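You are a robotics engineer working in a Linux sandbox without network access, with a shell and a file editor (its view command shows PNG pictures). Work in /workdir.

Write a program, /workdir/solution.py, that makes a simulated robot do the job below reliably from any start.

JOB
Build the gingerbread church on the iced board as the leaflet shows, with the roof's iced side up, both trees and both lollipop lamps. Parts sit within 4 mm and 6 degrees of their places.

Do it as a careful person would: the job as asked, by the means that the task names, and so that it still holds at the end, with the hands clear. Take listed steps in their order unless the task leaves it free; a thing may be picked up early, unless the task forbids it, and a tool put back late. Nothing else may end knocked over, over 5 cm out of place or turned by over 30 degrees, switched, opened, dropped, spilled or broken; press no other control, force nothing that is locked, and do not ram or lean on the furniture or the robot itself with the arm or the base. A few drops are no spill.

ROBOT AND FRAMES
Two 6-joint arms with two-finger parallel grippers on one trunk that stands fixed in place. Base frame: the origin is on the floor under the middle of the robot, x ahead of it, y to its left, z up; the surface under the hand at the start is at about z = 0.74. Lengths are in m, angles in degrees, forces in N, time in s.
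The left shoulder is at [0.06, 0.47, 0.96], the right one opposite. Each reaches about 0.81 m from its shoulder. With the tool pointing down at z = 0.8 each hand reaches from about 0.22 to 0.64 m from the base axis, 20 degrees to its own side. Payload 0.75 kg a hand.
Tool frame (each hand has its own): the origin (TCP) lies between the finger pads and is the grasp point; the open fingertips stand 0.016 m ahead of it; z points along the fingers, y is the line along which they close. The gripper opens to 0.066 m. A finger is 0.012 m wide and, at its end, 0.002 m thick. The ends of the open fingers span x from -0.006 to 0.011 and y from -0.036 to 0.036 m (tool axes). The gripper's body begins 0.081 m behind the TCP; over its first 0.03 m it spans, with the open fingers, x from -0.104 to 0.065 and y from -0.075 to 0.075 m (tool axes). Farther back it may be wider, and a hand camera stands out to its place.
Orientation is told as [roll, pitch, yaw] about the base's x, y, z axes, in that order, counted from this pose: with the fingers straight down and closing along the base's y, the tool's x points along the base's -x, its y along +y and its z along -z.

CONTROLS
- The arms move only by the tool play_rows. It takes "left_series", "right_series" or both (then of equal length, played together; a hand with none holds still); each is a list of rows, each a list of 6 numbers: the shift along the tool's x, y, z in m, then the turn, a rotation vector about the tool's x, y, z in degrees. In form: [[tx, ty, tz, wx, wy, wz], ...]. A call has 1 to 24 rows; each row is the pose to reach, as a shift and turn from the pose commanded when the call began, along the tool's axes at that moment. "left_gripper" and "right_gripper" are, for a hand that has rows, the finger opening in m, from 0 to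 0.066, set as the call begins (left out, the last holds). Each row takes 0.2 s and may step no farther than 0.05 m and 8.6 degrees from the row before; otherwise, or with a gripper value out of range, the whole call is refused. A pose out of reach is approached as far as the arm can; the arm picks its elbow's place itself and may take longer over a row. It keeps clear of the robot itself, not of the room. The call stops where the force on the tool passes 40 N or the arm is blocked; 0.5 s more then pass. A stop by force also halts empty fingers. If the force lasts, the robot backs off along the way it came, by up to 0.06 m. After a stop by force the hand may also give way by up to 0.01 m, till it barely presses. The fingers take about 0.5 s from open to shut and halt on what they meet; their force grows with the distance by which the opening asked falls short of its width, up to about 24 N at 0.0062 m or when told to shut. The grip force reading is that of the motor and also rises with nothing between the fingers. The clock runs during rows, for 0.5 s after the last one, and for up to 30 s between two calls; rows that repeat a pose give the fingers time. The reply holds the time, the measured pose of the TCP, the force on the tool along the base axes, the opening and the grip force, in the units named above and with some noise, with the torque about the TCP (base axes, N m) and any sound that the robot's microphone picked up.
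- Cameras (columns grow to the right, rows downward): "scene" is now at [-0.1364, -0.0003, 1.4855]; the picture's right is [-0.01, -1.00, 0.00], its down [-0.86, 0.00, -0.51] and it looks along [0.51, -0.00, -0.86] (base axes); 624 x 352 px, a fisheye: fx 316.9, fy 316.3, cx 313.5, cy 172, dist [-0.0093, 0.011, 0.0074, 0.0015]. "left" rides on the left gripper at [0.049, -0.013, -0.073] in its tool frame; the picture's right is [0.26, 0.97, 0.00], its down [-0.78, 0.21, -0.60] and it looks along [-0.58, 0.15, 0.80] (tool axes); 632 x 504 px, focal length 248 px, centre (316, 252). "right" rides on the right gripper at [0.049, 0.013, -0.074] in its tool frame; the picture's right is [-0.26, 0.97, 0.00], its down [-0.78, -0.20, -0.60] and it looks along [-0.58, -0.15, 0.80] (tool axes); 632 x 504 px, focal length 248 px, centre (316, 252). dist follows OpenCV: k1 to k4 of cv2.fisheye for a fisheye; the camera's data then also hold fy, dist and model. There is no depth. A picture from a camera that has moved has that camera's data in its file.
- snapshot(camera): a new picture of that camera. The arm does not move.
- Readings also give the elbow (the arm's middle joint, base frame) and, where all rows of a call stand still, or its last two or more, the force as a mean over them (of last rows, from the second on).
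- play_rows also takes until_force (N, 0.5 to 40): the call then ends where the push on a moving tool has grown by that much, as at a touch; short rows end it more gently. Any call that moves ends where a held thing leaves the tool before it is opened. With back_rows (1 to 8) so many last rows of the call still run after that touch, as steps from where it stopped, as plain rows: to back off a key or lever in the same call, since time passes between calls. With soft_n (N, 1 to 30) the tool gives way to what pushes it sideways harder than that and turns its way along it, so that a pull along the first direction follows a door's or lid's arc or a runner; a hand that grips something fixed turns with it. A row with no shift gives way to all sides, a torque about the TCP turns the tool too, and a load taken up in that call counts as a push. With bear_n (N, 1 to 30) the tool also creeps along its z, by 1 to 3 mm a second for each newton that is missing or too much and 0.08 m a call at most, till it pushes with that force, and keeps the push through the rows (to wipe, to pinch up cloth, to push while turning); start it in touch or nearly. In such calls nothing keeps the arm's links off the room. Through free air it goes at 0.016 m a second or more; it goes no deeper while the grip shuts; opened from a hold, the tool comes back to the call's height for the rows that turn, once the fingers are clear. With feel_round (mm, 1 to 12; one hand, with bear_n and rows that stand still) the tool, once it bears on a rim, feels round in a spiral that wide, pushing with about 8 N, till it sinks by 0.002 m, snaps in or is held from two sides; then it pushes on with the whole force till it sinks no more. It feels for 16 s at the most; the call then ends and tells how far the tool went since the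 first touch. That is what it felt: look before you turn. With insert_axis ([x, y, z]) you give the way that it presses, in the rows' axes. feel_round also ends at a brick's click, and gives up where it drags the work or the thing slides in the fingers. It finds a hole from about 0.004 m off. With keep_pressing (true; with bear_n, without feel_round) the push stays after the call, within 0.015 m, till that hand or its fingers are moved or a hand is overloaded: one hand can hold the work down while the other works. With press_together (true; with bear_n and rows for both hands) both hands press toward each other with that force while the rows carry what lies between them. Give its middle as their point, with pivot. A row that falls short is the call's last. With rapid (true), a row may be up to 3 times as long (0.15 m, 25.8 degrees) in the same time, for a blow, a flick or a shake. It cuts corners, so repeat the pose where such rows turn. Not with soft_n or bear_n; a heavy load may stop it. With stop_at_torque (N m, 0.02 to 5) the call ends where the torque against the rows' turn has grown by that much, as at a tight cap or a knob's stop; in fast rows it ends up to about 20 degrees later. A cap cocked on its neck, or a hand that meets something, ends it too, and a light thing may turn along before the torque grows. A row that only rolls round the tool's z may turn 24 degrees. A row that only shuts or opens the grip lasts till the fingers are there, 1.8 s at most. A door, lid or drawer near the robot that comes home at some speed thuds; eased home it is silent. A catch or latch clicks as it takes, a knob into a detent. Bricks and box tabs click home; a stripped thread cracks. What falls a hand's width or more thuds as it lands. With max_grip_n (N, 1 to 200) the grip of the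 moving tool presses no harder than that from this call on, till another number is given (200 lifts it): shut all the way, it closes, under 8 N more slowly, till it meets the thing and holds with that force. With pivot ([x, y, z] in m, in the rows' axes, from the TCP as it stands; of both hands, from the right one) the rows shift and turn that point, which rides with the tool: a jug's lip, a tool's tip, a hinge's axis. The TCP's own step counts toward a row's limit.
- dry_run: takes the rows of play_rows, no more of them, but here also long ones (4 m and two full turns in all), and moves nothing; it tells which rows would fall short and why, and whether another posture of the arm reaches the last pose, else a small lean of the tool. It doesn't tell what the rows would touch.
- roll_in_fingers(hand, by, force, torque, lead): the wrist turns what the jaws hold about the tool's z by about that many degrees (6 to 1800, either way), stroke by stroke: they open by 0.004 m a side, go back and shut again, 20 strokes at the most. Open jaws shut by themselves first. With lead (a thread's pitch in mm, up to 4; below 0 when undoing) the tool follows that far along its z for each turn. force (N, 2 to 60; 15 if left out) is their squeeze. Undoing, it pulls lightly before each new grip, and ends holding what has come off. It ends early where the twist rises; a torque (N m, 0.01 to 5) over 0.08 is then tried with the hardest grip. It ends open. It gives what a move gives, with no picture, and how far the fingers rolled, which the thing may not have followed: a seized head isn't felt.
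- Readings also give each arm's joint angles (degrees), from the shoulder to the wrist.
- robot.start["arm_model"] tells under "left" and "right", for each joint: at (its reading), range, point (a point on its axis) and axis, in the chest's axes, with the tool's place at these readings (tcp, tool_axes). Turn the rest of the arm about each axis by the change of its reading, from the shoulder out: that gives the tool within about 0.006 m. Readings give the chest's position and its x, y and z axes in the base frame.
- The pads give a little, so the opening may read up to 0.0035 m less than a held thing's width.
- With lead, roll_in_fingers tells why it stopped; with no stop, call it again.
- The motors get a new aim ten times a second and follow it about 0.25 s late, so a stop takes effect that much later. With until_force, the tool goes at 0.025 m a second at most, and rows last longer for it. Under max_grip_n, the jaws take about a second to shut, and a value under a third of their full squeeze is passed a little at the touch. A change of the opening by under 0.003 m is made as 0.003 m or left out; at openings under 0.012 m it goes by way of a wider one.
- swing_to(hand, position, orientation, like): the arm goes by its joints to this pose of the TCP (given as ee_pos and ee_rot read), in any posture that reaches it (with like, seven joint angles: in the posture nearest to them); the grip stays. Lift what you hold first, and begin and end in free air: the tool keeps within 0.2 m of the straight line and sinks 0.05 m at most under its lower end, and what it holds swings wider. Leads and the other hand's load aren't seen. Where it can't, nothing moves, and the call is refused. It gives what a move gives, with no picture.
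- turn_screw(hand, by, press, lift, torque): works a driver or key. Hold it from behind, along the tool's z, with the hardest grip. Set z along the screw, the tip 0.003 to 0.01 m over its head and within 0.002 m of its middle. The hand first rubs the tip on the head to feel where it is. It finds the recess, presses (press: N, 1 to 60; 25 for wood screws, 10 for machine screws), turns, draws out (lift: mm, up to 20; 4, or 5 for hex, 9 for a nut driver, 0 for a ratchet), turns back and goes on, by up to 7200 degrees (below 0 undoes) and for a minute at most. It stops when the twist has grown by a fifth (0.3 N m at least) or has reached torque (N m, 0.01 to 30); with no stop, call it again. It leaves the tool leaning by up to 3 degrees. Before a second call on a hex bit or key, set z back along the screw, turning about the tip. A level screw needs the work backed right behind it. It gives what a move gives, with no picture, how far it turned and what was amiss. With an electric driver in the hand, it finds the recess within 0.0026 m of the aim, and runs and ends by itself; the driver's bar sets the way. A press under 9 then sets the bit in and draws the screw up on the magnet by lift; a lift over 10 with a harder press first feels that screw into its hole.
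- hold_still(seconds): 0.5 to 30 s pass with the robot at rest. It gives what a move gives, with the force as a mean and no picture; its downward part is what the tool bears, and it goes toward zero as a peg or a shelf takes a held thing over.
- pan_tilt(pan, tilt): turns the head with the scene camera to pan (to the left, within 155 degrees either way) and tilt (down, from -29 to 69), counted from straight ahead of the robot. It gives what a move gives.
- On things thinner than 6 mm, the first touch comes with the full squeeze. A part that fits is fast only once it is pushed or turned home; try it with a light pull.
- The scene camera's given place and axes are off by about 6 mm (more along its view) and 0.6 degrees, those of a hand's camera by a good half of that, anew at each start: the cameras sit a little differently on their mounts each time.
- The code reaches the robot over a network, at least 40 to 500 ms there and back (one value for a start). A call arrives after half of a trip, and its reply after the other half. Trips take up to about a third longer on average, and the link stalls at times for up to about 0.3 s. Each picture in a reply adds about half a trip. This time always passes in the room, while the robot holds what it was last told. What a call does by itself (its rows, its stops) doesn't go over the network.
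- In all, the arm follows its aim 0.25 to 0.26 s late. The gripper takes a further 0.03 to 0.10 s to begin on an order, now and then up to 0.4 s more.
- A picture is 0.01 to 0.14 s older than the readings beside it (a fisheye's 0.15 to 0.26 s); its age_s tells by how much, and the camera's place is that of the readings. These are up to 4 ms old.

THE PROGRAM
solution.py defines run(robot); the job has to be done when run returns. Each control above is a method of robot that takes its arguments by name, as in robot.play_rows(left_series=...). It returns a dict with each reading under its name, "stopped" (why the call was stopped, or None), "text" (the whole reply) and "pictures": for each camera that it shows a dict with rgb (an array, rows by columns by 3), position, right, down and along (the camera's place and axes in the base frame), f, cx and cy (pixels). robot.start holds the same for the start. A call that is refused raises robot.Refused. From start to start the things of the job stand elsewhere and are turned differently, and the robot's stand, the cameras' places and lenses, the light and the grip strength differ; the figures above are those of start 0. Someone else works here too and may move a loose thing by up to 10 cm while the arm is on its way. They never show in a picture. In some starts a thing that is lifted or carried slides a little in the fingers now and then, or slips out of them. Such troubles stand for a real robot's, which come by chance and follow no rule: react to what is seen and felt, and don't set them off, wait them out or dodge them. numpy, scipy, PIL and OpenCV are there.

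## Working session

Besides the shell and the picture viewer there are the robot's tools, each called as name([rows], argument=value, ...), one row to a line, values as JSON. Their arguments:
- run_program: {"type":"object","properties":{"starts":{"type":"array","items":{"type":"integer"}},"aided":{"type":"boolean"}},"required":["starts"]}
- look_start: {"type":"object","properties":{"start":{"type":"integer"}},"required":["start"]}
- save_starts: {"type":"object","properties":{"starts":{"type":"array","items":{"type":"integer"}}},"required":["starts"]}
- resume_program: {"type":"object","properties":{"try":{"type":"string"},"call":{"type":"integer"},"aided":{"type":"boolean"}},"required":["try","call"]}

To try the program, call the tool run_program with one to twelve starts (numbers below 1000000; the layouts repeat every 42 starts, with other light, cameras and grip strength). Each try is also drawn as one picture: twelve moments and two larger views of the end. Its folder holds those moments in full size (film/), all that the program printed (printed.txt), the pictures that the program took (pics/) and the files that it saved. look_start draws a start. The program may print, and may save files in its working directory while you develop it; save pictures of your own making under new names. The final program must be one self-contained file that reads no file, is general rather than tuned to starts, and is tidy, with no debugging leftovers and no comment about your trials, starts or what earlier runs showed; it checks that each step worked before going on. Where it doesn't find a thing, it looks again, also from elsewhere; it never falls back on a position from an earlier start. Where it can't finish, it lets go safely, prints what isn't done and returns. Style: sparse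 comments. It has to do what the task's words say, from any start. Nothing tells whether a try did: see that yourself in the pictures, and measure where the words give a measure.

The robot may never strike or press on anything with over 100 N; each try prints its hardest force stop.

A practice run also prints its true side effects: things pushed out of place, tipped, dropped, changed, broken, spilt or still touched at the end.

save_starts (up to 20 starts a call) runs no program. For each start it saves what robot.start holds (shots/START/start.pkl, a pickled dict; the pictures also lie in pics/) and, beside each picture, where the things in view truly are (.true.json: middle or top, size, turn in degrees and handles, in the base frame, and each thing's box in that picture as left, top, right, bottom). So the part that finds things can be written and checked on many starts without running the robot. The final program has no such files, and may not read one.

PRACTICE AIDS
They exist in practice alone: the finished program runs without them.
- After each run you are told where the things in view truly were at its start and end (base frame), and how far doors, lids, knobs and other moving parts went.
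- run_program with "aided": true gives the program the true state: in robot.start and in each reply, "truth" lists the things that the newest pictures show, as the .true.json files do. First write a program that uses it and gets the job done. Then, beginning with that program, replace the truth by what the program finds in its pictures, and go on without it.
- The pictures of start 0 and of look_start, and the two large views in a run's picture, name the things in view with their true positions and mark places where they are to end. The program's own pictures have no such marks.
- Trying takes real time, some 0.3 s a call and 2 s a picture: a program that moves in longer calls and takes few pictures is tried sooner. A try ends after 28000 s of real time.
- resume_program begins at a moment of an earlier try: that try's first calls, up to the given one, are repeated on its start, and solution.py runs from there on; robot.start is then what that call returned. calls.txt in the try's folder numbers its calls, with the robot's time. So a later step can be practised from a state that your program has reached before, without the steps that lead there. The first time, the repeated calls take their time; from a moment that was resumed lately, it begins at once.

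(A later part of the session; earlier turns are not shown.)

```bash
cd /workdir && cat src/f_hand.py src/g_routes.py src/h_sight.py
```

```text
# ---------------------------------------------------------------- one arm

class Hand:
    """An arm with its calibration, its friction model and the pose last commanded."""

    RESIDUAL = spread(0.06, 0.35)
    WIDE = 66

    def __init__(self, world, side, reply):
        self.world, self.side = world, side
        self.joints = Joints(world, side)
        self.tool = Body(world, 'tool', self.joints, EYE, self.RESIDUAL)
        self.mount = inv(read_tool(reply, side)) @ read_camera(reply['pictures'][side])
        self.camera = Body(world, 'camera', self.tool, self.mount, spread(0.5, (3, 3, 5)))
        self.joints.q = self.command = inverse(side, read_tool(reply, side))[0]
        self.held, self.width, self.opening, self.adrift = None, 0, self.WIDE, False
        # Per joint, how far the command leads it: a constant, dry friction, sag by weight, friction by weight.
        self.lead = np.array([[0] * 6, [0.33, 0.03, 0.22, 0.1, 0.12, 0.28], [0, 1.35, 1.15, 5.5, 3.3, 2], [0, 0.78, 0.2, 1.5, 0.5, 0]]).T * DEG
        self.lead_P = np.array([np.diag((0.15 * row + [0.05 * DEG, 0.05 * DEG, 0, 0]) ** 2) for row in self.lead])
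        world.hands.append(self)

    @property
    def q(self):
        return self.joints.q + self.joints.local

    def read(self, tool):
        travel = apart(forward(self.side, self.joints.q), tool)
        self.joints.q = inverse(self.side, tool)[0]
        self.world.fade(self.tool, np.exp(-(travel[0] / 150 + travel[1] / 40)), self.RESIDUAL)

    def solve(self, T):
        return inverse(self.side, T @ inv(self.tool.local))

    def arm(self, q):
        return list(zip((UPPER_ARM_SHAPE, FOREARM_SHAPE), links(self.side, q)[1:]))

    def placed(self):
        return self.arm(self.q) + gripper(self.tool.pose, self.opening)

    def skin(self, q, opening=None, loaded=True):
        frames = links(self.side, q)
        parts = [(UPPER_ARM_SHAPE.skin[5:], frames[1]), (FOREARM_SHAPE.skin, frames[2]),
                 (gripper_skin(round(opening or self.opening)), frames[5] @ self.tool.local)]
        if self.held and loaded:
            parts.append((self.held.shape.skin, frames[5] @ self.tool.local @ self.held.local))
        return np.concatenate([placed_skin(*p) for p in parts])

    def lead_terms(self, q, direction):
        load = weight_torques(self.side, q)
        return np.c_[np.ones(6), direction, load, direction * np.abs(load)]

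    def learn(self, direction, travel):
        """Updates the friction model of the joints that have just slid to a stop."""
        self.lead_P[:, 0, 0] += (0.01 * DEG) ** 2
        for j in np.nonzero(direction * travel > 0.3 * DEG)[0]:
            h, P = self.lead_terms(self.joints.q, direction)[j], self.lead_P[j]
            gain = P @ h / (h @ P @ h + (0.2 * DEG) ** 2)
            self.lead[j] += gain * np.clip(self.command[j] - self.joints.q[j] - h @ self.lead[j], -0.4 * DEG, 0.4 * DEG)
            P -= np.outer(gain, h @ P)


def eased(count):
    """Progress from 0 to 1 in steps of at most 1 / count, slower at both ends."""
    steps = np.r_[0.3, 0.65, np.ones(max(0, int(np.ceil(count - 2.05)))), 0.65, 0.3, 0.15] if count > 1 else np.array([0.6, 0.4])
    return np.cumsum(steps) / steps.sum()


def between(A, B, t):
    return pose(A[:3, :3] @ expm(t * logm(inv(A) @ B))[:3, :3], A[:3, 3] + t * (B[:3, 3] - A[:3, 3]))


class Motion:
    """Plays joint paths as rows and keeps the readings."""

    def __init__(self, robot):
        self.robot, self.world, self.reply = robot, World(), robot.start
        self.hands = [Hand(self.world, side, robot.start) for side in SIDES]

    def other(self, hand):
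        return self.hands[hand is self.hands[0]]

    def note(self, reply):
        self.reply = reply
        for hand in self.hands:
            hand.read(read_tool(reply, hand.side))
            hand.opening = reply[hand.side + '_opening'] / MM

    def anchor(self, hand, q):
        """An absolute move, after which the commanded pose is known."""
        hand.command, hand.adrift = q + dot(hand.lead_terms(q, np.zeros(6)), hand.lead), True
        T = forward(hand.side, hand.command)
        angles = Rotation.from_matrix((T @ DOWN)[:3, :3]).as_euler('xyz', degrees=True)
        like = np.insert(q * READING_SIGN[hand.side] / DEG, 2, 0)
        with contextlib.suppress(self.robot.Refused):
            self.note(self.robot.swing_to(hand=hand.side, position=T[:3, 3].tolist(), orientation=angles.tolist(), like=like.tolist()))
            hand.adrift = bool(self.reply['stopped'])

    def play(self, hand, commands, opening=None, **options):
        if opening is not None:
            options[hand.side + '_gripper'] = float(opening * MM)
        for k in range(0, len(commands), 24):
            chunk, origin = commands[k:k + 24], inv(forward(hand.side, hand.command))
            twists = [logm(origin @ forward(hand.side, q)) for q in chunk]
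            rows = [np.r_[t[3:], t[:3] / DEG].tolist() for t in twists]
            try:
                self.note(self.robot.play_rows(**{hand.side + '_series': rows}, **options))
                trouble = self.reply['stopped'] or ('out of reach' if 'out of reach' in self.reply['text'] else None)
            except self.robot.Refused as refusal:
                trouble = str(refusal)
            if trouble:
                self.anchor(hand, hand.joints.q)
                raise Failed('the %s arm stopped: %s' % (hand.side, trouble))
            hand.command = chunk[-1]

    def follow(self, hand, path, hold=1, **options):
        """Plays true joint angles, leading each joint by its sag and by its drag the way it is going."""
        path = np.array([hand.q, *path]) - hand.joints.local
        direction, commands, turning = np.zeros(6), [], path[0].copy()
        for k in range(1, len(path)):
            ahead = path[min(k + 1, len(path) - 1)] - path[k - 1]
            new = np.where(np.abs(ahead) > 0.02 * DEG, np.sign(ahead), direction)
            turning, direction = np.where(new != direction, path[k - 1], turning), new
            commands.append(path[k] + dot(hand.lead_terms(path[k], direction), hand.lead))
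        self.play(hand, commands + commands[-1:] * hold, **options)
        hand.learn(direction, hand.joints.q - turning)

    def joint_path(self, hand, corners, pace):
        path = []
        for a, b in zip([hand.q] + corners, corners):
            poses = [forward(hand.side, a + t * (b - a)) for t in np.linspace(0, 1, 7)]
            mm, degrees = 6 * np.max([apart(A, B) for A, B in zip(poses, poses[1:])], axis=0)
            path += [a + t * (b - a) for t in eased(max(mm / pace, max(degrees, np.abs(b - a).max() / DEG) / 7))]
        return path

    def line_path(self, hand, A, B, pace):
        mm, degrees = apart(A, B)
        path, margin = hand.solve(np.array([between(A, B, t) for t in eased(max(mm / pace, degrees / 4))]))
        if margin.min() < -5 or np.abs(np.diff([hand.q, *path], axis=0)).max() > 25 * DEG:
            raise Failed('a straight move is out of reach')
        return list(path)

    def line(self, hand, T, pace=12, **options):
        self.follow(hand, self.line_path(hand, hand.tool.pose, T, pace), **options)

    def sink(self, hand, mm):
        """Goes on straight down with the lead unchanged, which is steadier than a new move."""
        self.play(hand, list(hand.command - hand.q + self.line_path(hand, hand.tool.pose, shift(z=-mm) @ hand.tool.pose, 2)))

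    def grip(self, hand, opening, rows=2, **options):
        self.play(hand, [hand.command] * rows, opening, **options)


# ---------------------------------------------------------------- getting about

PLATFORM = Shape().box((500, 1400, 130), BLACK, shift(-45, 0, 705), step=900).done()
MAST = Shape().box((300, 400, 900), BLACK, shift(-180, 0, 800), step=900).done()
ARM_BASE = Shape().box((210, 210, 90), BLACK, shift(z=-135), step=900).box((110, 110, 70), BLACK, shift(z=-45), step=900).done()
TABLE_TOP = Shape().box((1000, 1800, 60), WOOD, shift(600, 0, 680), step=900).done()
LEAFLET = Shape().box((60, 520, 340), WHITE, shift(110, -220, -8) @ turn('y', 15) @ shift(30), step=900).done()
UNSEEN = Shape().box((400, 1400, 90), WOOD, shift(400, 0, 740), step=900).done()


class Routes(Motion):
    """Moves through free air around everything that is known."""

    def __init__(self, robot):
        super().__init__(robot)
        self.rng = np.random.default_rng(0)
        self.leaflet_anchor, self.surveyed = None, False

    def home(self, hand):
        return inverse(hand.side, shift(370, 450 if hand.side == 'left' else -450, 1070) @ DOWN)[0]

    def obstacles(self, without=(), arms=(), extra=()):
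        placed = self.world.placed(without) + [(PLATFORM, EYE), (MAST, EYE), (TABLE_TOP, EYE), *extra]
        placed += [(ARM_BASE, moved(EYE, SHOULDER[side])) for side in SIDES] + [s for hand in arms for s in hand.placed()]
        if self.leaflet_anchor is not None:
            placed.append((LEAFLET, self.leaflet_anchor))
        return Obstacles(placed + ([] if self.surveyed else [(UNSEEN, EYE)]))

    def route(self, hand, goal, margin):
        """Corners of a joint-space path; it may come as close as its two ends are only near them."""
        obstacles = self.obstacles([hand.held], [self.other(hand)])
        ends = [hand.q, goal]
        end_poses = [forward(hand.side, q) for q in ends]
        end_room = [obstacles.clearance(hand.skin(q), reach=margin) for q in ends]
        if end_room[1] < 0:
            return None

        def free(q):
            T = forward(hand.side, q)
            need = min(margin, *(room - 1.5 + 0.12 * max(sum(apart(T, E)) - 15, 0) for E, room in zip(end_poses, end_room)))
            return obstacles.clearance(hand.skin(q), reach=margin) >= need - 0.01

        @functools.cache
        def passable(i, j):
            a, b = nodes[i], nodes[j]
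            count = int(np.abs(b - a) @ [0.55, 0.55, 0.4, 0.25, 0.25, 0.12] / (16 * MM)) + 2
            return all(free(a + t * (b - a)) for t in self.rng.permutation(np.arange(1, count + 1) / count))

        vias = [moved(T @ shift(z=-back), [0, 0, up * MM] + inward * MM * unit(SHOULDER[hand.side] - T[:3, 3]))
                for T in end_poses for back, up, inward in ((0, 45, 0), (45, 0, 0), (30, 110, 30), (0, 200, 70), (110, 30, 30))]
        qs, margins = inverse(hand.side, np.array(vias))
        raised = [np.r_[a[0], a[1] - up * DEG, a[2], b[3:]] for a in ends for up, b in ((10, a), (30, ends[0]), (30, ends[1]))]
        nodes = ends + list(qs[margins > 0]) + raised + [self.home(hand)]
        for _ in range(3):
            Q = np.array(nodes) * [1, 1, 1, 0.5, 0.6, 0.35]
            lengths = norm(Q[:, None] - Q) + 0.12
            while True:
                before = shortest_path(lengths, indices=0, return_predecessors=True)[1]
                chain = [1]
                while before[chain[0]] >= 0:
                    chain.insert(0, int(before[chain[0]]))
                bad = next((edge for edge in zip(chain, chain[1:]) if not passable(*edge)), None)
                if not bad:
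                    break
                lengths[bad] = lengths[bad[::-1]] = 0
            if len(chain) > 1:
                return [nodes[k] for k in chain[1:]]
            mixes = [nodes[a] + (nodes[b] - nodes[a]) * self.rng.random(6) - [0, 0.3, 0, 0, 0, 0] * self.rng.random(6)
                     for a, b in self.rng.integers(len(nodes), size=(24, 2))]
            nearby = [end + self.rng.normal(0, 9 * DEG, 6) for _ in range(12) for end in ends]
            for samples in (mixes, nearby):
                nodes += [q for q in np.clip(samples, LOWEST, HIGHEST) if free(q)][:8]
        return None

    def travel(self, hand, goal, opening=None):
        """Moves to true joint angles if there is a free way."""
        present, hand.opening = hand.opening, opening or hand.opening
        corners = self.route(hand, goal, 22) or self.route(hand, goal, 10)
        hand.opening = present
        if corners:
            self.follow(hand, self.joint_path(hand, corners, 30 if hand.held else 42), opening=opening)
            if hand.adrift or apart(forward(hand.side, goal), forward(hand.side, hand.q))[0] > 8:
                self.anchor(hand, goal - hand.joints.local)
        return bool(corners)

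    def go(self, hand, T, opening=None):
        goal, margin = hand.solve(T)
        if margin < -3 or not self.travel(hand, goal, opening):
            raise Failed('no free way for the %s arm' % hand.side)

    def park(self, hand):
        """Sends the arm home; the other one makes way first if it has to."""
        if np.abs(hand.q - self.home(hand)).max() > 4 * DEG and not self.travel(hand, self.home(hand)):
            self.travel(self.other(hand), self.home(self.other(hand)))
            self.go(hand, forward(hand.side, self.home(hand)))


# ---------------------------------------------------------------- finding things

RACKS = {
    'left tray': [(kind, shift(x, y)) for kind, x, ys in (('nave wall', 0, (0, 66)), ('gable', 0, (134, 200)),
                                                          ('roof panel', -170, (134, 200))) for y in ys]
                 + [('candy cane', shift(-170, 66, 13) @ turn('y', 90))],
    'right tray': [(tier + kind, shift(x, -y)) for kind, x in ((' tower wall', 0), (' tree half', -115))
                   for tier, y in zip(('lower', 'lower', 'upper', 'upper'), RACK_PITCH)]
                  + [('cross', shift(-230, -185, 12) @ turn('z', 90))],
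}
LOOSE = ('cap', 'spire', 'lollipop', 'lollipop')
RESTS = {'cap': [EYE, turn('x', 180)], 'spire': [EYE, turn('y', 99)], 'lollipop': [turn('y', 83), EYE],
         'candy cane': [turn('y', 90)]}
PLATE_RESTS = [turn('x', 90), turn('x', -90), EYE]
TELLTALE = {'spire': WAFFLE, 'lollipop': YELLOW, 'cross': YELLOW, 'candy cane': RED, 'lower tree half': GREEN,
            'upper tree half': GREEN}


def template(items):
    return (np.concatenate([apply(T, SHAPES[kind].core[:24]) for kind, T in items]),
            np.concatenate([SHAPES[kind].core_hue[:24] for kind, _ in items]))


def board_template():
    icing = np.stack(np.meshgrid(np.linspace(-124, 124, 13), np.linspace(-92, 92, 10), [0]), -1).reshape(-1, 3) * MM
    beads = SHAPES['board'].balls[1::2, :3]
    icing = icing[norm(icing[:, None] - beads).min(1) > 13 * MM]
    return np.r_[icing, beads], np.r_[np.full(len(icing), BLUE), np.full(len(beads), WHITE)]


class Sight(Routes):
    """Takes pictures, picks viewpoints and searches for things."""

    def __init__(self, robot):
        super().__init__(robot)
        world = self.world
        self.neck = Body(world, 'neck', None, EYE, spread(0, 0))
        self.head = Body(world, 'camera', self.neck, EYE, spread(0.6, (5, 5, 9)))
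        self.board, *self.trays = (Body(world, kind, None, EYE, spread(0, 0)) for kind in ('board', *RACKS))
        self.parts = [Body(world, kind, tray, T, spread((0.5, 0.2, 5 if kind == 'cross' else 0.4), (0.7, 0.3, 0.3)))
                      for tray in self.trays for kind, T in RACKS[tray.kind]]
        self.parts += [Body(world, kind, None, EYE, spread(0, 0)) for kind in LOOSE]
        self.things = [self.board, *self.trays, *self.parts]
        for b in self.things:
            b.known = False
        self.gains = {}
        self.lens = {side: Picture(robot.start['pictures'][side], np.ones(3)) for side in SIDES}

    def picture(self, name, camera):
        data = self.robot.snapshot(camera=name)['pictures'][name]
        if name == 'scene':
            self.neck.local = read_camera(data)
        else:
            hand = self.hands[SIDES.index(name)]
            hand.read(read_camera(data) @ inv(hand.mount))
        if name not in self.gains:
            self.gains[name] = Picture(data, np.ones(3)).balance(camera.pose)
        return Picture(data, self.gains[name])

    def look(self, hand, suspects=()):
        """Takes a picture and fits what is near; the suspects may have slid or been pushed."""
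        picture, eye = self.picture(hand.side, hand.camera), hand.camera.pose[:3, 3]
        saved = self.world.save()
        self.world.absorb(picture, hand.camera, [b for b in self.things if b in suspects or norm(b.middle - eye) < 380 * MM])
        if not self.surveyed and self.world.agreement() < World.GOOD - 0.05:
            self.world.load(saved)
            return None
        for body in suspects:
            if body.seen > 25 and body.fit < World.GOOD:
                if body.parent in [h.tool for h in self.hands]:
                    self.world.refit(picture, hand.camera, body, spread((1.5, 7, 1.5), (4, 0.5, 4)), body.parent.pose)
                else:
                    sigma = spread(3, 4) if body in self.parts else level(3, 8)
                    self.world.refit(picture, hand.camera, body, sigma, moved(EYE, body.middle))
        for body in self.things:
            if body.seen > 40:
                body.strikes = 0 if body.fit > World.GOOD else body.strikes + (body.fit < World.FAIR)
        return picture

    def find_big(self, picture, body):
        """Searches the head camera's picture for the board or a tray with what stands in its racks."""
        standing = [(b.kind, b.local) for b in self.parts if b.parent is body]
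        if body is self.board:
            points = [np.concatenate(column) for column in zip(board_template(), *[template([item]) for item in standing])]
            T, spans = shift(450, 50, 750), (250, 400, 180)
        else:
            points, T, spans = template(standing), shift(500, 300 if body is self.trays[0] else -100, 748), (220, 330, 36)
        for steps, blur in (((12, 12, 9), 3), ((4, 4, 3), 1.5), ((1.5, 1.5, 1), 1)):
            score, T = picture.sweep(self.head.pose, *points, T, spans, steps, blur)
            spans = 1.5 * np.array(steps)
        if body is self.board:
            score, T = max((picture.sweep(self.head.pose, *points, T @ turn('z', a), (8, 8, 3), (2, 2, 1), 1) for a in (0, 180)),
                           key=lambda found: found[0])
        if score < 0.25:
            return False
        self.world.attach(body, None, T, level(2.5, 14))
        for b in self.parts:
            b.known |= b.parent is body
        return True

    def hunt(self, body, picture, camera):
        """Tries resting poses at each unexplained patch of the body's colour. Returns whether one fitted."""
        world, shape, eye = self.world, body.shape, camera.pose
        hue, body.known = TELLTALE.get(body.kind, BROWN), False
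        count, labels, stats, _ = cv2.connectedComponentsWithStats((picture.hue_map(hue, 1) > 0.6).astype(np.uint8))
        scenery, guesses = world.scenery(eye), []
        for k in 1 + np.argsort(-stats[1:, 4])[:30]:
            if stats[k, 4] < 12:
                break
            rays = picture.rays(eye, self.rng.permutation(np.argwhere(labels == k)[:, ::-1])[:300])
            rays = rays[np.isin(scenery.hue[scenery.cast(rays)[1]], (ANY, WOOD, BLUE, WHITE))]
            if len(rays) < max(10, min(stats[k, 4], 300) / 4) or rays[:, 2].mean() > -0.2:
                continue
            for rest in RESTS.get(body.kind, PLATE_RESTS):
                anchor = apply(rest, shape.core[shape.core_hue == hue].mean(0))
                height = TABLE + 5 * MM + anchor[2] - apply(rest, shape.corners)[:, 2].min()
                spot = eye[:3, 3] + rays.mean(0) * (height - eye[2, 3]) / rays[:, 2].mean()
                if 0.15 < spot[0] < 0.75 and abs(spot[1]) < 0.85 and norm(spot - eye[:3, 3]) < 0.45:
                    points, step = apply(rest, shape.core) - anchor, 1 + shape.radius / MM / 20
                    score, T = picture.sweep(eye, points, shape.core_hue, moved(EYE, spot), (4 * step, 4 * step, 180), (step, step, 4), 1)
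                    guesses.append((score, T @ moved(rest, -anchor)))
        saved, best = world.save(), (0, None, 0)
        others = [b for b in self.parts if b.known]
        for score, T in sorted(guesses, key=lambda guess: -guess[0])[:4]:
            world.attach(body, None, T, spread(5, (4, 4, 4)), moved(EYE, apply(T, shape.middle)))
            world.update(picture, camera, [body], guess=world.coarse_step(picture, camera, [body]))
            evidence, core = (body.fit - 0.55) * body.seen, apply(body.pose, shape.core)
            if score > 0.45 and body.fit > 0.62 and evidence > max(best[0], 5) and picture.shows(picture.pixels(eye, core)).all():
                if all(np.mean(b.shape.distance(apply(inv(b.pose), core)) < MM) < 0.1 for b in others):
                    best = evidence, world.save(), body.fit
            world.load(saved)
        if best[1]:
            body.fit = best[2]
            world.load(best[1])
            world.loosen(body, spread(3, 3), moved(EYE, body.middle))
        return body.known

    def viewpoints(self, hand, focus, distances, count, extra=(), elevations=(8, 70), room=15):
        """Free postures whose camera has the focus before or between the open fingers."""
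        azimuth, elevation, roll, aim, distance = self.rng.uniform(*zip((0, 360), elevations, (0, 360), (4, 32), distances), (3000, 5)).T
        sight = Rotation.from_euler('ZYZ', np.c_[azimuth, 90 + elevation, roll], degrees=True)
        poses = np.tile(EYE, (len(aim), 1, 1))
        poses[:, :3, :3] = (sight * Rotation.from_rotvec(np.outer(aim, [0, DEG, 0]))).as_matrix()
        poses[:, :3, 3] = focus - sight.apply(np.outer(distance, [0, 0, MM])) - poses[:, :3, :3] @ hand.camera.local[:3, 3]
        qs, margins = hand.solve(poses)
        obstacles = self.obstacles(arms=[self.other(hand)], extra=extra)
        free = (q for q in qs[margins > 5][:400] if obstacles.clearance(hand.skin(q, Hand.WIDE), reach=room + 1) > room)
        return list(itertools.islice(free, count))

    def best_views(self, hand, bodies, error, candidates):
        """Sorts postures by the variance that a picture of the bodies would leave in `error` (rows over the state)."""
        world, present, ranked = self.world, hand.joints.q, []
        G = np.concatenate([world.jacobian(b) for b in bodies])
        prior, cross = G @ world.P @ G.T, error @ world.P @ G.T
        for q in candidates:
            hand.joints.q = q - hand.joints.local
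            found = world.outlines(self.lens[hand.side], hand.camera, bodies, 0)
            wobble = np.tile(adjoint(hand.camera.pose) * spread(0.15, 0.6), (len(bodies), 1))
            H = np.zeros_like(prior)
            for b, o in found.items():
                k = slice(6 * bodies.index(b), 6 * bodies.index(b) + 6)
                H[k, k] = (o.jacobian.T * o.trust * np.where(o.behind == o.hue, 0.1, 0.7)) @ o.jacobian
            noise = wobble @ wobble.T + block_diag(*[sight_error(b, hand.camera.pose) for b in bodies])
            gain = np.linalg.solve(np.eye(len(H)) + H @ (prior + noise), H)
            left = np.trace(error @ world.P @ error.T - cross @ gain @ cross.T)
            ranked.append(np.sqrt(max(left, 0)) * (1 + 0.05 * norm(hand.joints.q - present)))
        hand.joints.q = present
        return [candidates[k] for k in np.argsort(ranked)]

    def watch(self, hand, focus, bodies, error, distances=(140, 270), suspects=(), **limits):
        """Takes a picture from the most telling viewpoint that the arm can get to."""
        for q in self.best_views(hand, bodies, error, self.viewpoints(hand, focus, distances, 24, **limits))[:4]:
            if self.travel(hand, q, Hand.WIDE):
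                return self.look(hand, suspects)
        return None

    def error_rows(self, body, others, frame, levers):
        """Rows over the state: the body's error against the others, in mm, at a frame with these levers for turns."""
        J = self.world.jacobian(body) - np.mean([self.world.jacobian(b) for b in others], axis=0)
        return np.r_[levers, np.ones(3) / MM][:, None] * (adjoint(inv(frame)) @ J)

    def uncertainty(self, error):
        return np.sqrt(np.trace(error @ self.world.P @ error.T))
```

```bash
cd /workdir && cat src/i_plan.py
```

```text
# ---------------------------------------------------------------- grasps and hand-overs

SPINS = [turn('z', a) for a in range(0, 360, 15)]
SYMMETRIES = {'roof panel': [EYE], 'cap': SPINS[::6], 'spire': SPINS, 'lollipop': SPINS,
              'candy cane': SPINS + [S @ turn('x', 180) for S in SPINS]}
# Where round things may be held: height on the axis, width, cost.
BARRELS = {'lollipop': [(58, 17.8, 0), (40, 4.1, 0.8), (28, 4.1, 0.8), (18, 4.1, 1), (9, 4.1, 2)],
           'spire': [(74, 17, 0), (55, 22.5, 0.6), (40, 28.4, 0.6), (25, 34.3, 0.6), (7, 39.2, 0.5)],
           'candy cane': [(z, 11.8, z / 40) for z in (0, 15, 30, 45)]}
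# Where plates may be held by their edges: x, z, width.
EDGES = {'gable': [(53.3, 46, 19.3)], 'nave wall': [(64.3, 25, 11.2)], 'lower tree half': [(0, 5, 51.8)],
         'upper tree half': [(0, 5, 51.8)], 'lower tower wall': [(0, 72, 32.6), (28.8, 72, 10.2)],
         'upper tower wall': [(0, 53, 32.6), (28.8, 53, 10.2)], 'cross': [(0, 23.5, 27.6), (0, 10, 8.2), (0, 33, 8.2)]}
PAD = np.array([(x, 0, z) for x in (-1, 3, 7) for z in (-6, -1, 4, 9, 14)]) * MM
BACK_OFF, ROOM_TO_GRASP, ROOM_TO_LET_GO = 45, 16, 9


def symmetries(kind):
    return np.array(SYMMETRIES.get(kind, SPINS[::12]))


def face_grasps(shape, sides):
    run, pitch = np.arange(-110, 110), min(10, shape.radius / MM / 6)
    for tilt, offset in itertools.product(range(-120, 121, 15), np.arange(-7, 8) * pitch):
        start = moved(EYE, shape.middle) @ turn('y', tilt) @ DOWN @ shift(offset)
        inside = shape.distance(apply(start, np.outer(run, [0, 0, MM]))) < 0
        for depth, side in itertools.product((-6, 3, 12) if inside.any() else (), sides):
            G = start @ shift(z=run[inside.argmax()] + depth) @ side @ shift(-3)
            cover = np.mean(shape.distance(apply(G, PAD)) < 0)
            if cover > 0.45:
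                yield G, 6, 6 * (1 - cover) ** 2 + abs(G[0, 3]) / (50 * MM) + abs(tilt) / 150


def edge_grasps(kind):
    for (x, z, width), angle, side in itertools.product(EDGES.get(kind, ()), range(0, 360, 15), (90, -90)):
        for reach in (5, 13.8) if kind == 'cross' else (13.8,) if 45 <= angle % 180 <= 135 else ():
            G = shift(x, 0, z) @ turn('x', angle) @ DOWN @ turn('z', side) @ shift(-3, 0, -reach)
            yield G, width, (0.6 + reach / 15 if kind == 'cross' else 4) + abs(angle % 180 - 90) / 100


def round_grasps(kind):
    for (height, width, cost), tilt, reach in itertools.product(BARRELS[kind], range(-135, 136, 15), (1, 6, 10, 12.5)):
        yield shift(z=height) @ turn('y', tilt) @ DOWN @ shift(-3, 0, -reach), width, cost + (reach / 11) ** 3 / 2 + abs(tilt) / 150


def cap_grasps():
    for tilt, offset, reach in itertools.product(range(-75, 76, 15), (-20, -10, 0, 10, 20), (8, 12)):
        yield shift(offset, 0, 2.5) @ turn('y', tilt) @ DOWN @ shift(-3, 0, -reach), 58, abs(offset) / 25 + abs(tilt) / 100
    for spin, tilt, side in itertools.product((0, 45), (-20, 0, 20), SPINS[::12]):
        yield turn('z', spin) @ shift(0, 23.3, 9) @ turn('y', tilt) @ DOWN @ side @ shift(-3, 0, -12.5), 6, 2


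@functools.cache
def grasps(kind):
    """Tool poses in the part's frame, the widths held, and costs."""
    shape = SHAPES[kind]
    found = (round_grasps(kind) if kind in BARRELS else cap_grasps() if kind == 'cap' else
             [*face_grasps(shape, SPINS[::12] if kind == 'roof panel' else [EYE]), *edge_grasps(kind)])
    found = [(G, width, cost) for G, width, cost in found if shape.clearance(gripper_skin(round(width) + 2), G, 3) > -0.3]
    if kind in BARRELS:
        found = [(G, width, cost) for G, width, cost in found for skin in [gripper_skin(opened(kind, width, ROOM_TO_LET_GO))]
                 if all(shape.clearance(skin, G @ shift(z=-back), 3) > 2 for back in (10, 20, 30, 40))]
    return [np.array(column) for column in zip(*found)]


def gripper_balls(G, widths):
    """A rough hull of the gripper at each grasp: centres and radii."""
    balls = np.array([(x, e * y, z, r) for x, y, z, r in ((3, 3, 8, 4), (2, 5, -8, 9), (0, 14, -45, 20), (0, 52, -92, 24))
                      for e in (1, -1)] + [(0, 0, -110, 36), (-70, 0, -115, 30), (46, 0, -86, 17), (0, 0, -170, 34)], float)
    centres = balls[:, :3] + widths[:, None, None] / 2 * np.outer(np.r_[[1, -1] * 3, [0] * 6], [0, 1, 0])
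    return (centres @ G[:, :3, :3].transpose(0, 2, 1) + G[:, None, :3, 3] / MM).astype(np.float32), balls[:, 3]


def pair_costs(kind, G, widths, H, other_widths):
    """For each grasp G and each grasp H: a cost of holding both at once, and the symmetry that H takes for it."""
    (A, radii), S = gripper_balls(G, widths), symmetries(kind)[::3 if kind in BARRELS else 1]
    room = np.full((len(S), len(G), len(H)), 40, np.float32)
    for s, turned in enumerate(S):
        B = gripper_balls(turned @ H, other_widths)[0]
        for a, b in itertools.product(range(len(radii)), repeat=2):
            squares = dot(A[:, a], A[:, a])[:, None] + dot(B[:, b], B[:, b]) - 2 * A[:, a] @ B[:, b].T
            np.minimum(room[s], np.sqrt(np.abs(squares)) - radii[a] - radii[b], out=room[s])
    # Fingers that point at each other from left and right suit the two arms best.
    cosine = np.einsum('ai,sbi->sab', G[:, :3, 2], (S[:, None] @ H)[..., :3, 2])
    costs = np.where(room > 7, 3 + 16 / np.maximum(room, 7) + 1.5 * np.abs(cosine + 0.3), np.inf)
    return costs.min(0), S[costs.argmin(0)]


@functools.cache
def all_pair_costs(kind):
    return pair_costs(kind, *grasps(kind)[:2], *grasps(kind)[:2])


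def reach_cost(hand, ways):
    """Of a series of tool poses (first axis) that the arm is to pass in straight lines."""
    q, margin = hand.solve(ways)
    margin = np.where(np.abs(q - q[0]).max((0, -1)) < 50 * DEG, margin.min(0), -1)
    return np.where(margin > 2, (np.maximum(22 - margin, 0) / 12) ** 2, np.inf)


def opened(kind, width, room):
    """The opening around a width; a finger that goes into a slot has little room."""
    in_slot = kind.endswith(('wall', 'gable')) and width > 6
    return min(round(width) + (min(room, 5) if in_slot else room), Hand.WIDE)


class Stage:
    """The ways to hold a part where it is picked up or set down; clearance is checked only on demand."""

    def __init__(self, hands, poses, extras, G, widths, openings, lift, obstacles):
        self.hands, self.poses, self.widths, self.openings, self.obstacles = hands, poses, widths, openings, obstacles
        T = poses[:, None] @ G
        self.ways = np.array([T, T @ shift(z=-15), T @ shift(z=-BACK_OFF), *(shift(z=lift * t) @ T for t in (0.15, 0.5, 1))])
        self.options = np.array([reach_cost(hand, self.ways) + extras for hand in hands])
        self.costs, self.chosen = self.options.min(1), {}

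    def check(self, h, g):
        hand, options = self.hands[h], self.options[h, :, g]
        order = np.argsort(options)[:np.isfinite(options).sum()]
        centres, radii = gripper_balls(self.ways[0, order, g], np.full(len(order), self.openings[g]))
        room = self.obstacles.distance(centres.reshape(-1, 3) * MM, 36 * MM).reshape(-1, len(radii)) / MM
        self.costs[h, g], self.chosen[h, g] = np.inf, None
        for s in order[(room > 0.7 * radii).all(1)][:12]:
            least = 7
            for k, q in enumerate(hand.solve(self.ways[:, s, g])[0]):
                skin = hand.skin(q, self.openings[g] if k < 3 else self.widths[g], loaded=False)
                least = min(least, self.obstacles.clearance(skin, reach=7))
                cost = options[s] + (7 - least) ** 2 / 15 + 8 * max(0.8 - least, 0)
                if least < -0.8 or cost > self.costs[h, g] - 0.2:
                    break
            else:
                self.costs[h, g], self.chosen[h, g] = cost, self.poses[s]

    def settle(self, rest):
        """Checks the cheapest holds, given the cost of the rest of the way, until the best one is sure."""
        while True:
            h, g = np.unravel_index((self.costs + rest).argmin(), self.costs.shape)
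            if (self.costs + rest)[h, g] == np.inf:
                return None
            if (h, g) in self.chosen:
                return h, g
            self.check(h, g)


class Planner(Sight):
    """Chooses the chain of grasps that takes a part to its place."""

    def meeting(self, kind, giver, G, width, H, other_width, obstacles):
        """A pose of the part in which the other hand can take it by H."""
        taker = self.other(giver)
        for (A, a), (B, b) in itertools.permutations(((G, width), (H, other_width))):
            holding, coming = Obstacles(gripper(A, a)), gripper_skin(opened(kind, b, ROOM_TO_GRASP))
            if any(holding.clearance(coming, B @ shift(z=-back), 12) < 3.5 + back / 6 for back in (0, 20, BACK_OFF)):
                return None
        T = np.tile(EYE, (2500, 1, 1))
        T[:, :3, :3] = Rotation.from_quat(self.rng.standard_normal((len(T), 4))).as_matrix()
        T[:, :3, 3] = self.rng.uniform([0.3, -0.12, 0.9], [0.42, 0.12, 1.08], (len(T), 3))
        cost = 6 * T[:, 2, 3] + sum(reach_cost(hand, np.array([T @ K, T @ K @ shift(z=-BACK_OFF)]))
                                    for hand, K in ((giver, G), (taker, H)))
        for k in np.argsort(cost)[:min(25, np.isfinite(cost).sum())]:
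            postures = [(hand, hand.solve(T[k] @ np.array([K, K @ shift(z=-BACK_OFF)]))[0]) for hand, K in ((giver, G), (taker, H))]
            skins = [np.concatenate([hand.skin(q, Hand.WIDE, False) for q in qs]) for hand, qs in postures]
            arms = [Obstacles([link for q in qs for link in hand.arm(q)]) for hand, qs in postures]
            if all(o.clearance(skin) > 22 for o, skin in zip([obstacles] * 3 + arms, [placed_skin(SHAPES[kind].skin, T[k])] + skins + skins[::-1])):
                return T[k]
        return None

    def plan(self, part, goal):
        """Returns the holds (hand, grasp, width, the part's pose when taken) and the part's pose relative to its target."""
        kind, holder = part.kind, next((hand for hand in self.hands if hand.held is part), None)
        G, widths, costs = grasps(kind)
        costs = costs + min(goal.setbacks, 1.5) * np.random.default_rng(goal.setbacks).random(len(costs))
        pairs, turns = all_pair_costs(kind)
        if holder:
            row = pair_costs(kind, inv(part.local)[None], np.array([holder.width]), G, widths)
            G, widths, costs = np.r_[G, [inv(part.local)]], np.r_[widths, holder.width], np.r_[costs, 0]
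            pairs, turns = np.pad(np.r_[pairs, row[0]], ((0, 0), (0, 1)), constant_values=np.inf), np.r_[turns, row[1]]
        obstacles, S, target = self.obstacles([part]), symmetries(kind), goal.target(self.board)
        openings = [opened(kind, w, ROOM_TO_LET_GO) for w in widths]
        releases = np.array([R @ turned for R, _ in goal.releases for turned in S])
        place = Stage(self.hands, target @ releases, np.repeat([c for _, c in goal.releases], len(S))[:, None] + 2 * costs, G,
                      widths, openings, goal.hover, obstacles)
        upright = turn('z', np.arctan2(part.pose[2, 1], part.pose[2, 0]) / DEG * (kind in BARRELS))
        pick = Stage(self.hands, part.pose @ upright @ S, 0.7 * costs, G, widths, openings, 40, obstacles)
        if holder:
            first = self.hands.index(holder), len(G) - 1
            pick.costs[:] = np.inf
            pick.costs[first], pick.chosen[first] = 0, part.pose
        pairs, meetings = np.array([pairs + 0.7 * costs] * 2, np.float32), {}
        for _ in range(150):
            chain = cheapest_chain(pick, pairs, place)
            if not chain:
                break
            steps = [(h, a, b) for (h, a), (_, b) in zip(chain, chain[1:])]
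            for h, a, b in set(steps) - set(meetings):
                meetings[h, a, b] = self.meeting(kind, self.hands[h], G[a], widths[a], turns[a, b] @ G[b], widths[b], obstacles)
                if meetings[h, a, b] is None:
                    alike = [(norm(G[:, :3, 3] - G[k, :3, 3]) < 11 * MM) & (norm(G[:, :3, :3] - G[k, :3, :3]).max(1) < 0.1)
                             for k in (a, b)]
                    pairs[h] += 0.4 * np.outer(*alike)
                    pairs[h, a, b] = np.inf
            if all(meetings[step] is not None for step in steps):
                (h, g), twist = chain[0], inv(part.pose) @ pick.chosen[chain[0]]
                holds = [(self.hands[h], twist @ G[g], widths[g], part.pose)]
                for h, a, b in steps:
                    at, twist = meetings[h, a, b] @ inv(twist), twist @ turns[a, b]
                    holds.append((self.hands[1 - h], twist @ G[b], widths[b], at))
                return holds, inv(target) @ place.chosen[chain[-1]] @ inv(twist)
        raise Failed('no way to carry the ' + kind)


def cheapest_chain(pick, pairs, place):
    """The (hand, grasp) pairs from picking to placing, with at most three hand-overs."""
    def spread_out(costs, matrices):
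        stages = [costs]
        for _ in range(3):
            stages.append(np.array([(c[c < np.inf, None] + m[c < np.inf]).min(0, initial=np.inf)
                                    for c, m in zip(stages[-1], matrices)])[::-1])
        return np.array(stages)

    while True:
        arrivals = spread_out(pick.costs.astype(np.float32), pairs)
        last = place.settle(arrivals.min(0))
        if not last:
            return None
        chain = [last]
        for before in arrivals[:arrivals[:, last[0], last[1]].argmin()][::-1]:
            h, g = 1 - chain[0][0], chain[0][1]
            chain.insert(0, (h, (before[h] + pairs[h, :, g]).argmin()))
        if chain[0] in pick.chosen:
            return chain
        pick.check(*chain[0])
        pick.settle(spread_out(place.costs.astype(np.float32), pairs[::-1].transpose(0, 2, 1)).min(0))


# ---------------------------------------------------------------- the leaflet

class Goal:
    """A place on the board. `gates` are the heights (top, bottom) between which the way down to it is tight."""

    def __init__(self, kind, at, gates, supports=(), releases=((EYE, 0),)):
        self.kind, self.at, self.gates, self.supports, self.releases = kind, at, gates, supports, releases
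        self.hover, self.part, self.setbacks = gates[0][0] + 13, None, 0
        self.play, self.nudges, self.askew = (5, 8, 0.7) if kind == 'lollipop' else (0.8, 3, 0.9)

    def ahead(self, height):
        """The gates that a part at this height has not yet passed."""
        return [(top, bottom) for top, bottom in self.gates if height > bottom - 3.5 or not bottom]

    def miss(self):
        """How far the part is from its place, as a share of what is allowed."""
        off, middle = inv(self.at) @ self.part.local, self.part.shape.middle
        degrees = np.arccos(min(off[2, 2], 1)) / DEG if self.kind in BARRELS else apart(off, EYE)[1]
        return max(norm(apply(off, middle) - middle) / (4 * MM), degrees / 6)

    def target(self, board, lift=0):
        """The place, shifted and turned to suit where the supports really stand."""
        rows, offsets = [[0, 0, 2 * MM]], [0]
        for support in self.supports:
            point = apply(inv(support.at), self.at[:3, 3] + [0, 0, lift * MM]) * [1, 0, 1]
            nominal = apply(support.at, point)
            x, y, _ = nominal - self.at[:3, 3]
            rows += [[1, 0, -y], [0, 1, x]]
            offsets += list(apply(support.part.local, point) - nominal)[:2]
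        x, y, yaw = np.linalg.lstsq(np.array(rows), np.array(offsets))[0]
        return board.pose @ pose((turn('z', yaw / DEG) @ self.at)[:3, :3], self.at[:3, 3] + [x, y, 0])


def leaflet():
    across, tower, nave = turn('z', 90), shift(TOWER_U, AXIS_V), shift(NAVE_U, AXIS_V)
    gables = [Goal('gable', shift(u, AXIS_V) @ across, [(8, 0)]) for u in GABLE_U]
    naves = [Goal('nave wall', nave @ shift(y=v), [(76, 68), (41, 33), (0, 0)], gables) for v in (40, -40)]
    lower = [Goal('lower tower wall', tower @ shift(u) @ across, [(8, 0)]) for u in (20, -20)]
    upper = [Goal('upper tower wall', tower @ shift(y=v), [(125, 125), (62, 62), (0, 0)], lower) for v in (20, -20)]
    roof = [Goal('roof panel', nave @ turn('z', a) @ shift(0, -54.3, 57.6) @ turn('x', -45) @ shift(y=-2.93), [(7, 0)], gables,
                 [(shift(0, 2.93, 0.5) @ turn('x', tilt) @ shift(y=-2.93), tilt / 5) for tilt in (1, 5, 9, 12, 15, 18)])
            for a in (180, 0)]
    cap = Goal('cap', tower @ shift(z=125.4), [(6, 0)], lower + upper)
    cane = Goal('candy cane', nave @ shift(z=115.5) @ turn('y', 90), [(4, 0)], gables,
                [(shift(-rise), rise / 4) for rise in (0, 2, 4, 6)])
    spire = Goal('spire', tower @ shift(z=130.7), [(8, 0)], [cap])
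    cross = Goal('cross', tower @ shift(z=211.5), [(12, 0)], [spire])
    trunks = [Goal('lower tree half', shift(u, FRONT_V), [(8, 0)]) for u in TREE_U]
    lamps = [Goal('lollipop', shift(u, FRONT_V), [(9, 0)], releases=[(shift(z=4.2), 0)]) for u in LAMP_U[::-1]]
    crowns = [Goal('upper tree half', trunk.at @ across, [(62, 62), (34, 27), (0, 0)], [trunk],
                   [(shift(z=rise), rise / 8) for rise in (0, 8, 16)]) for trunk in trunks]
    return [*gables, *naves, *lower, *upper, *roof, cap, cane, spire, cross, *trunks, *crowns, *lamps]
```

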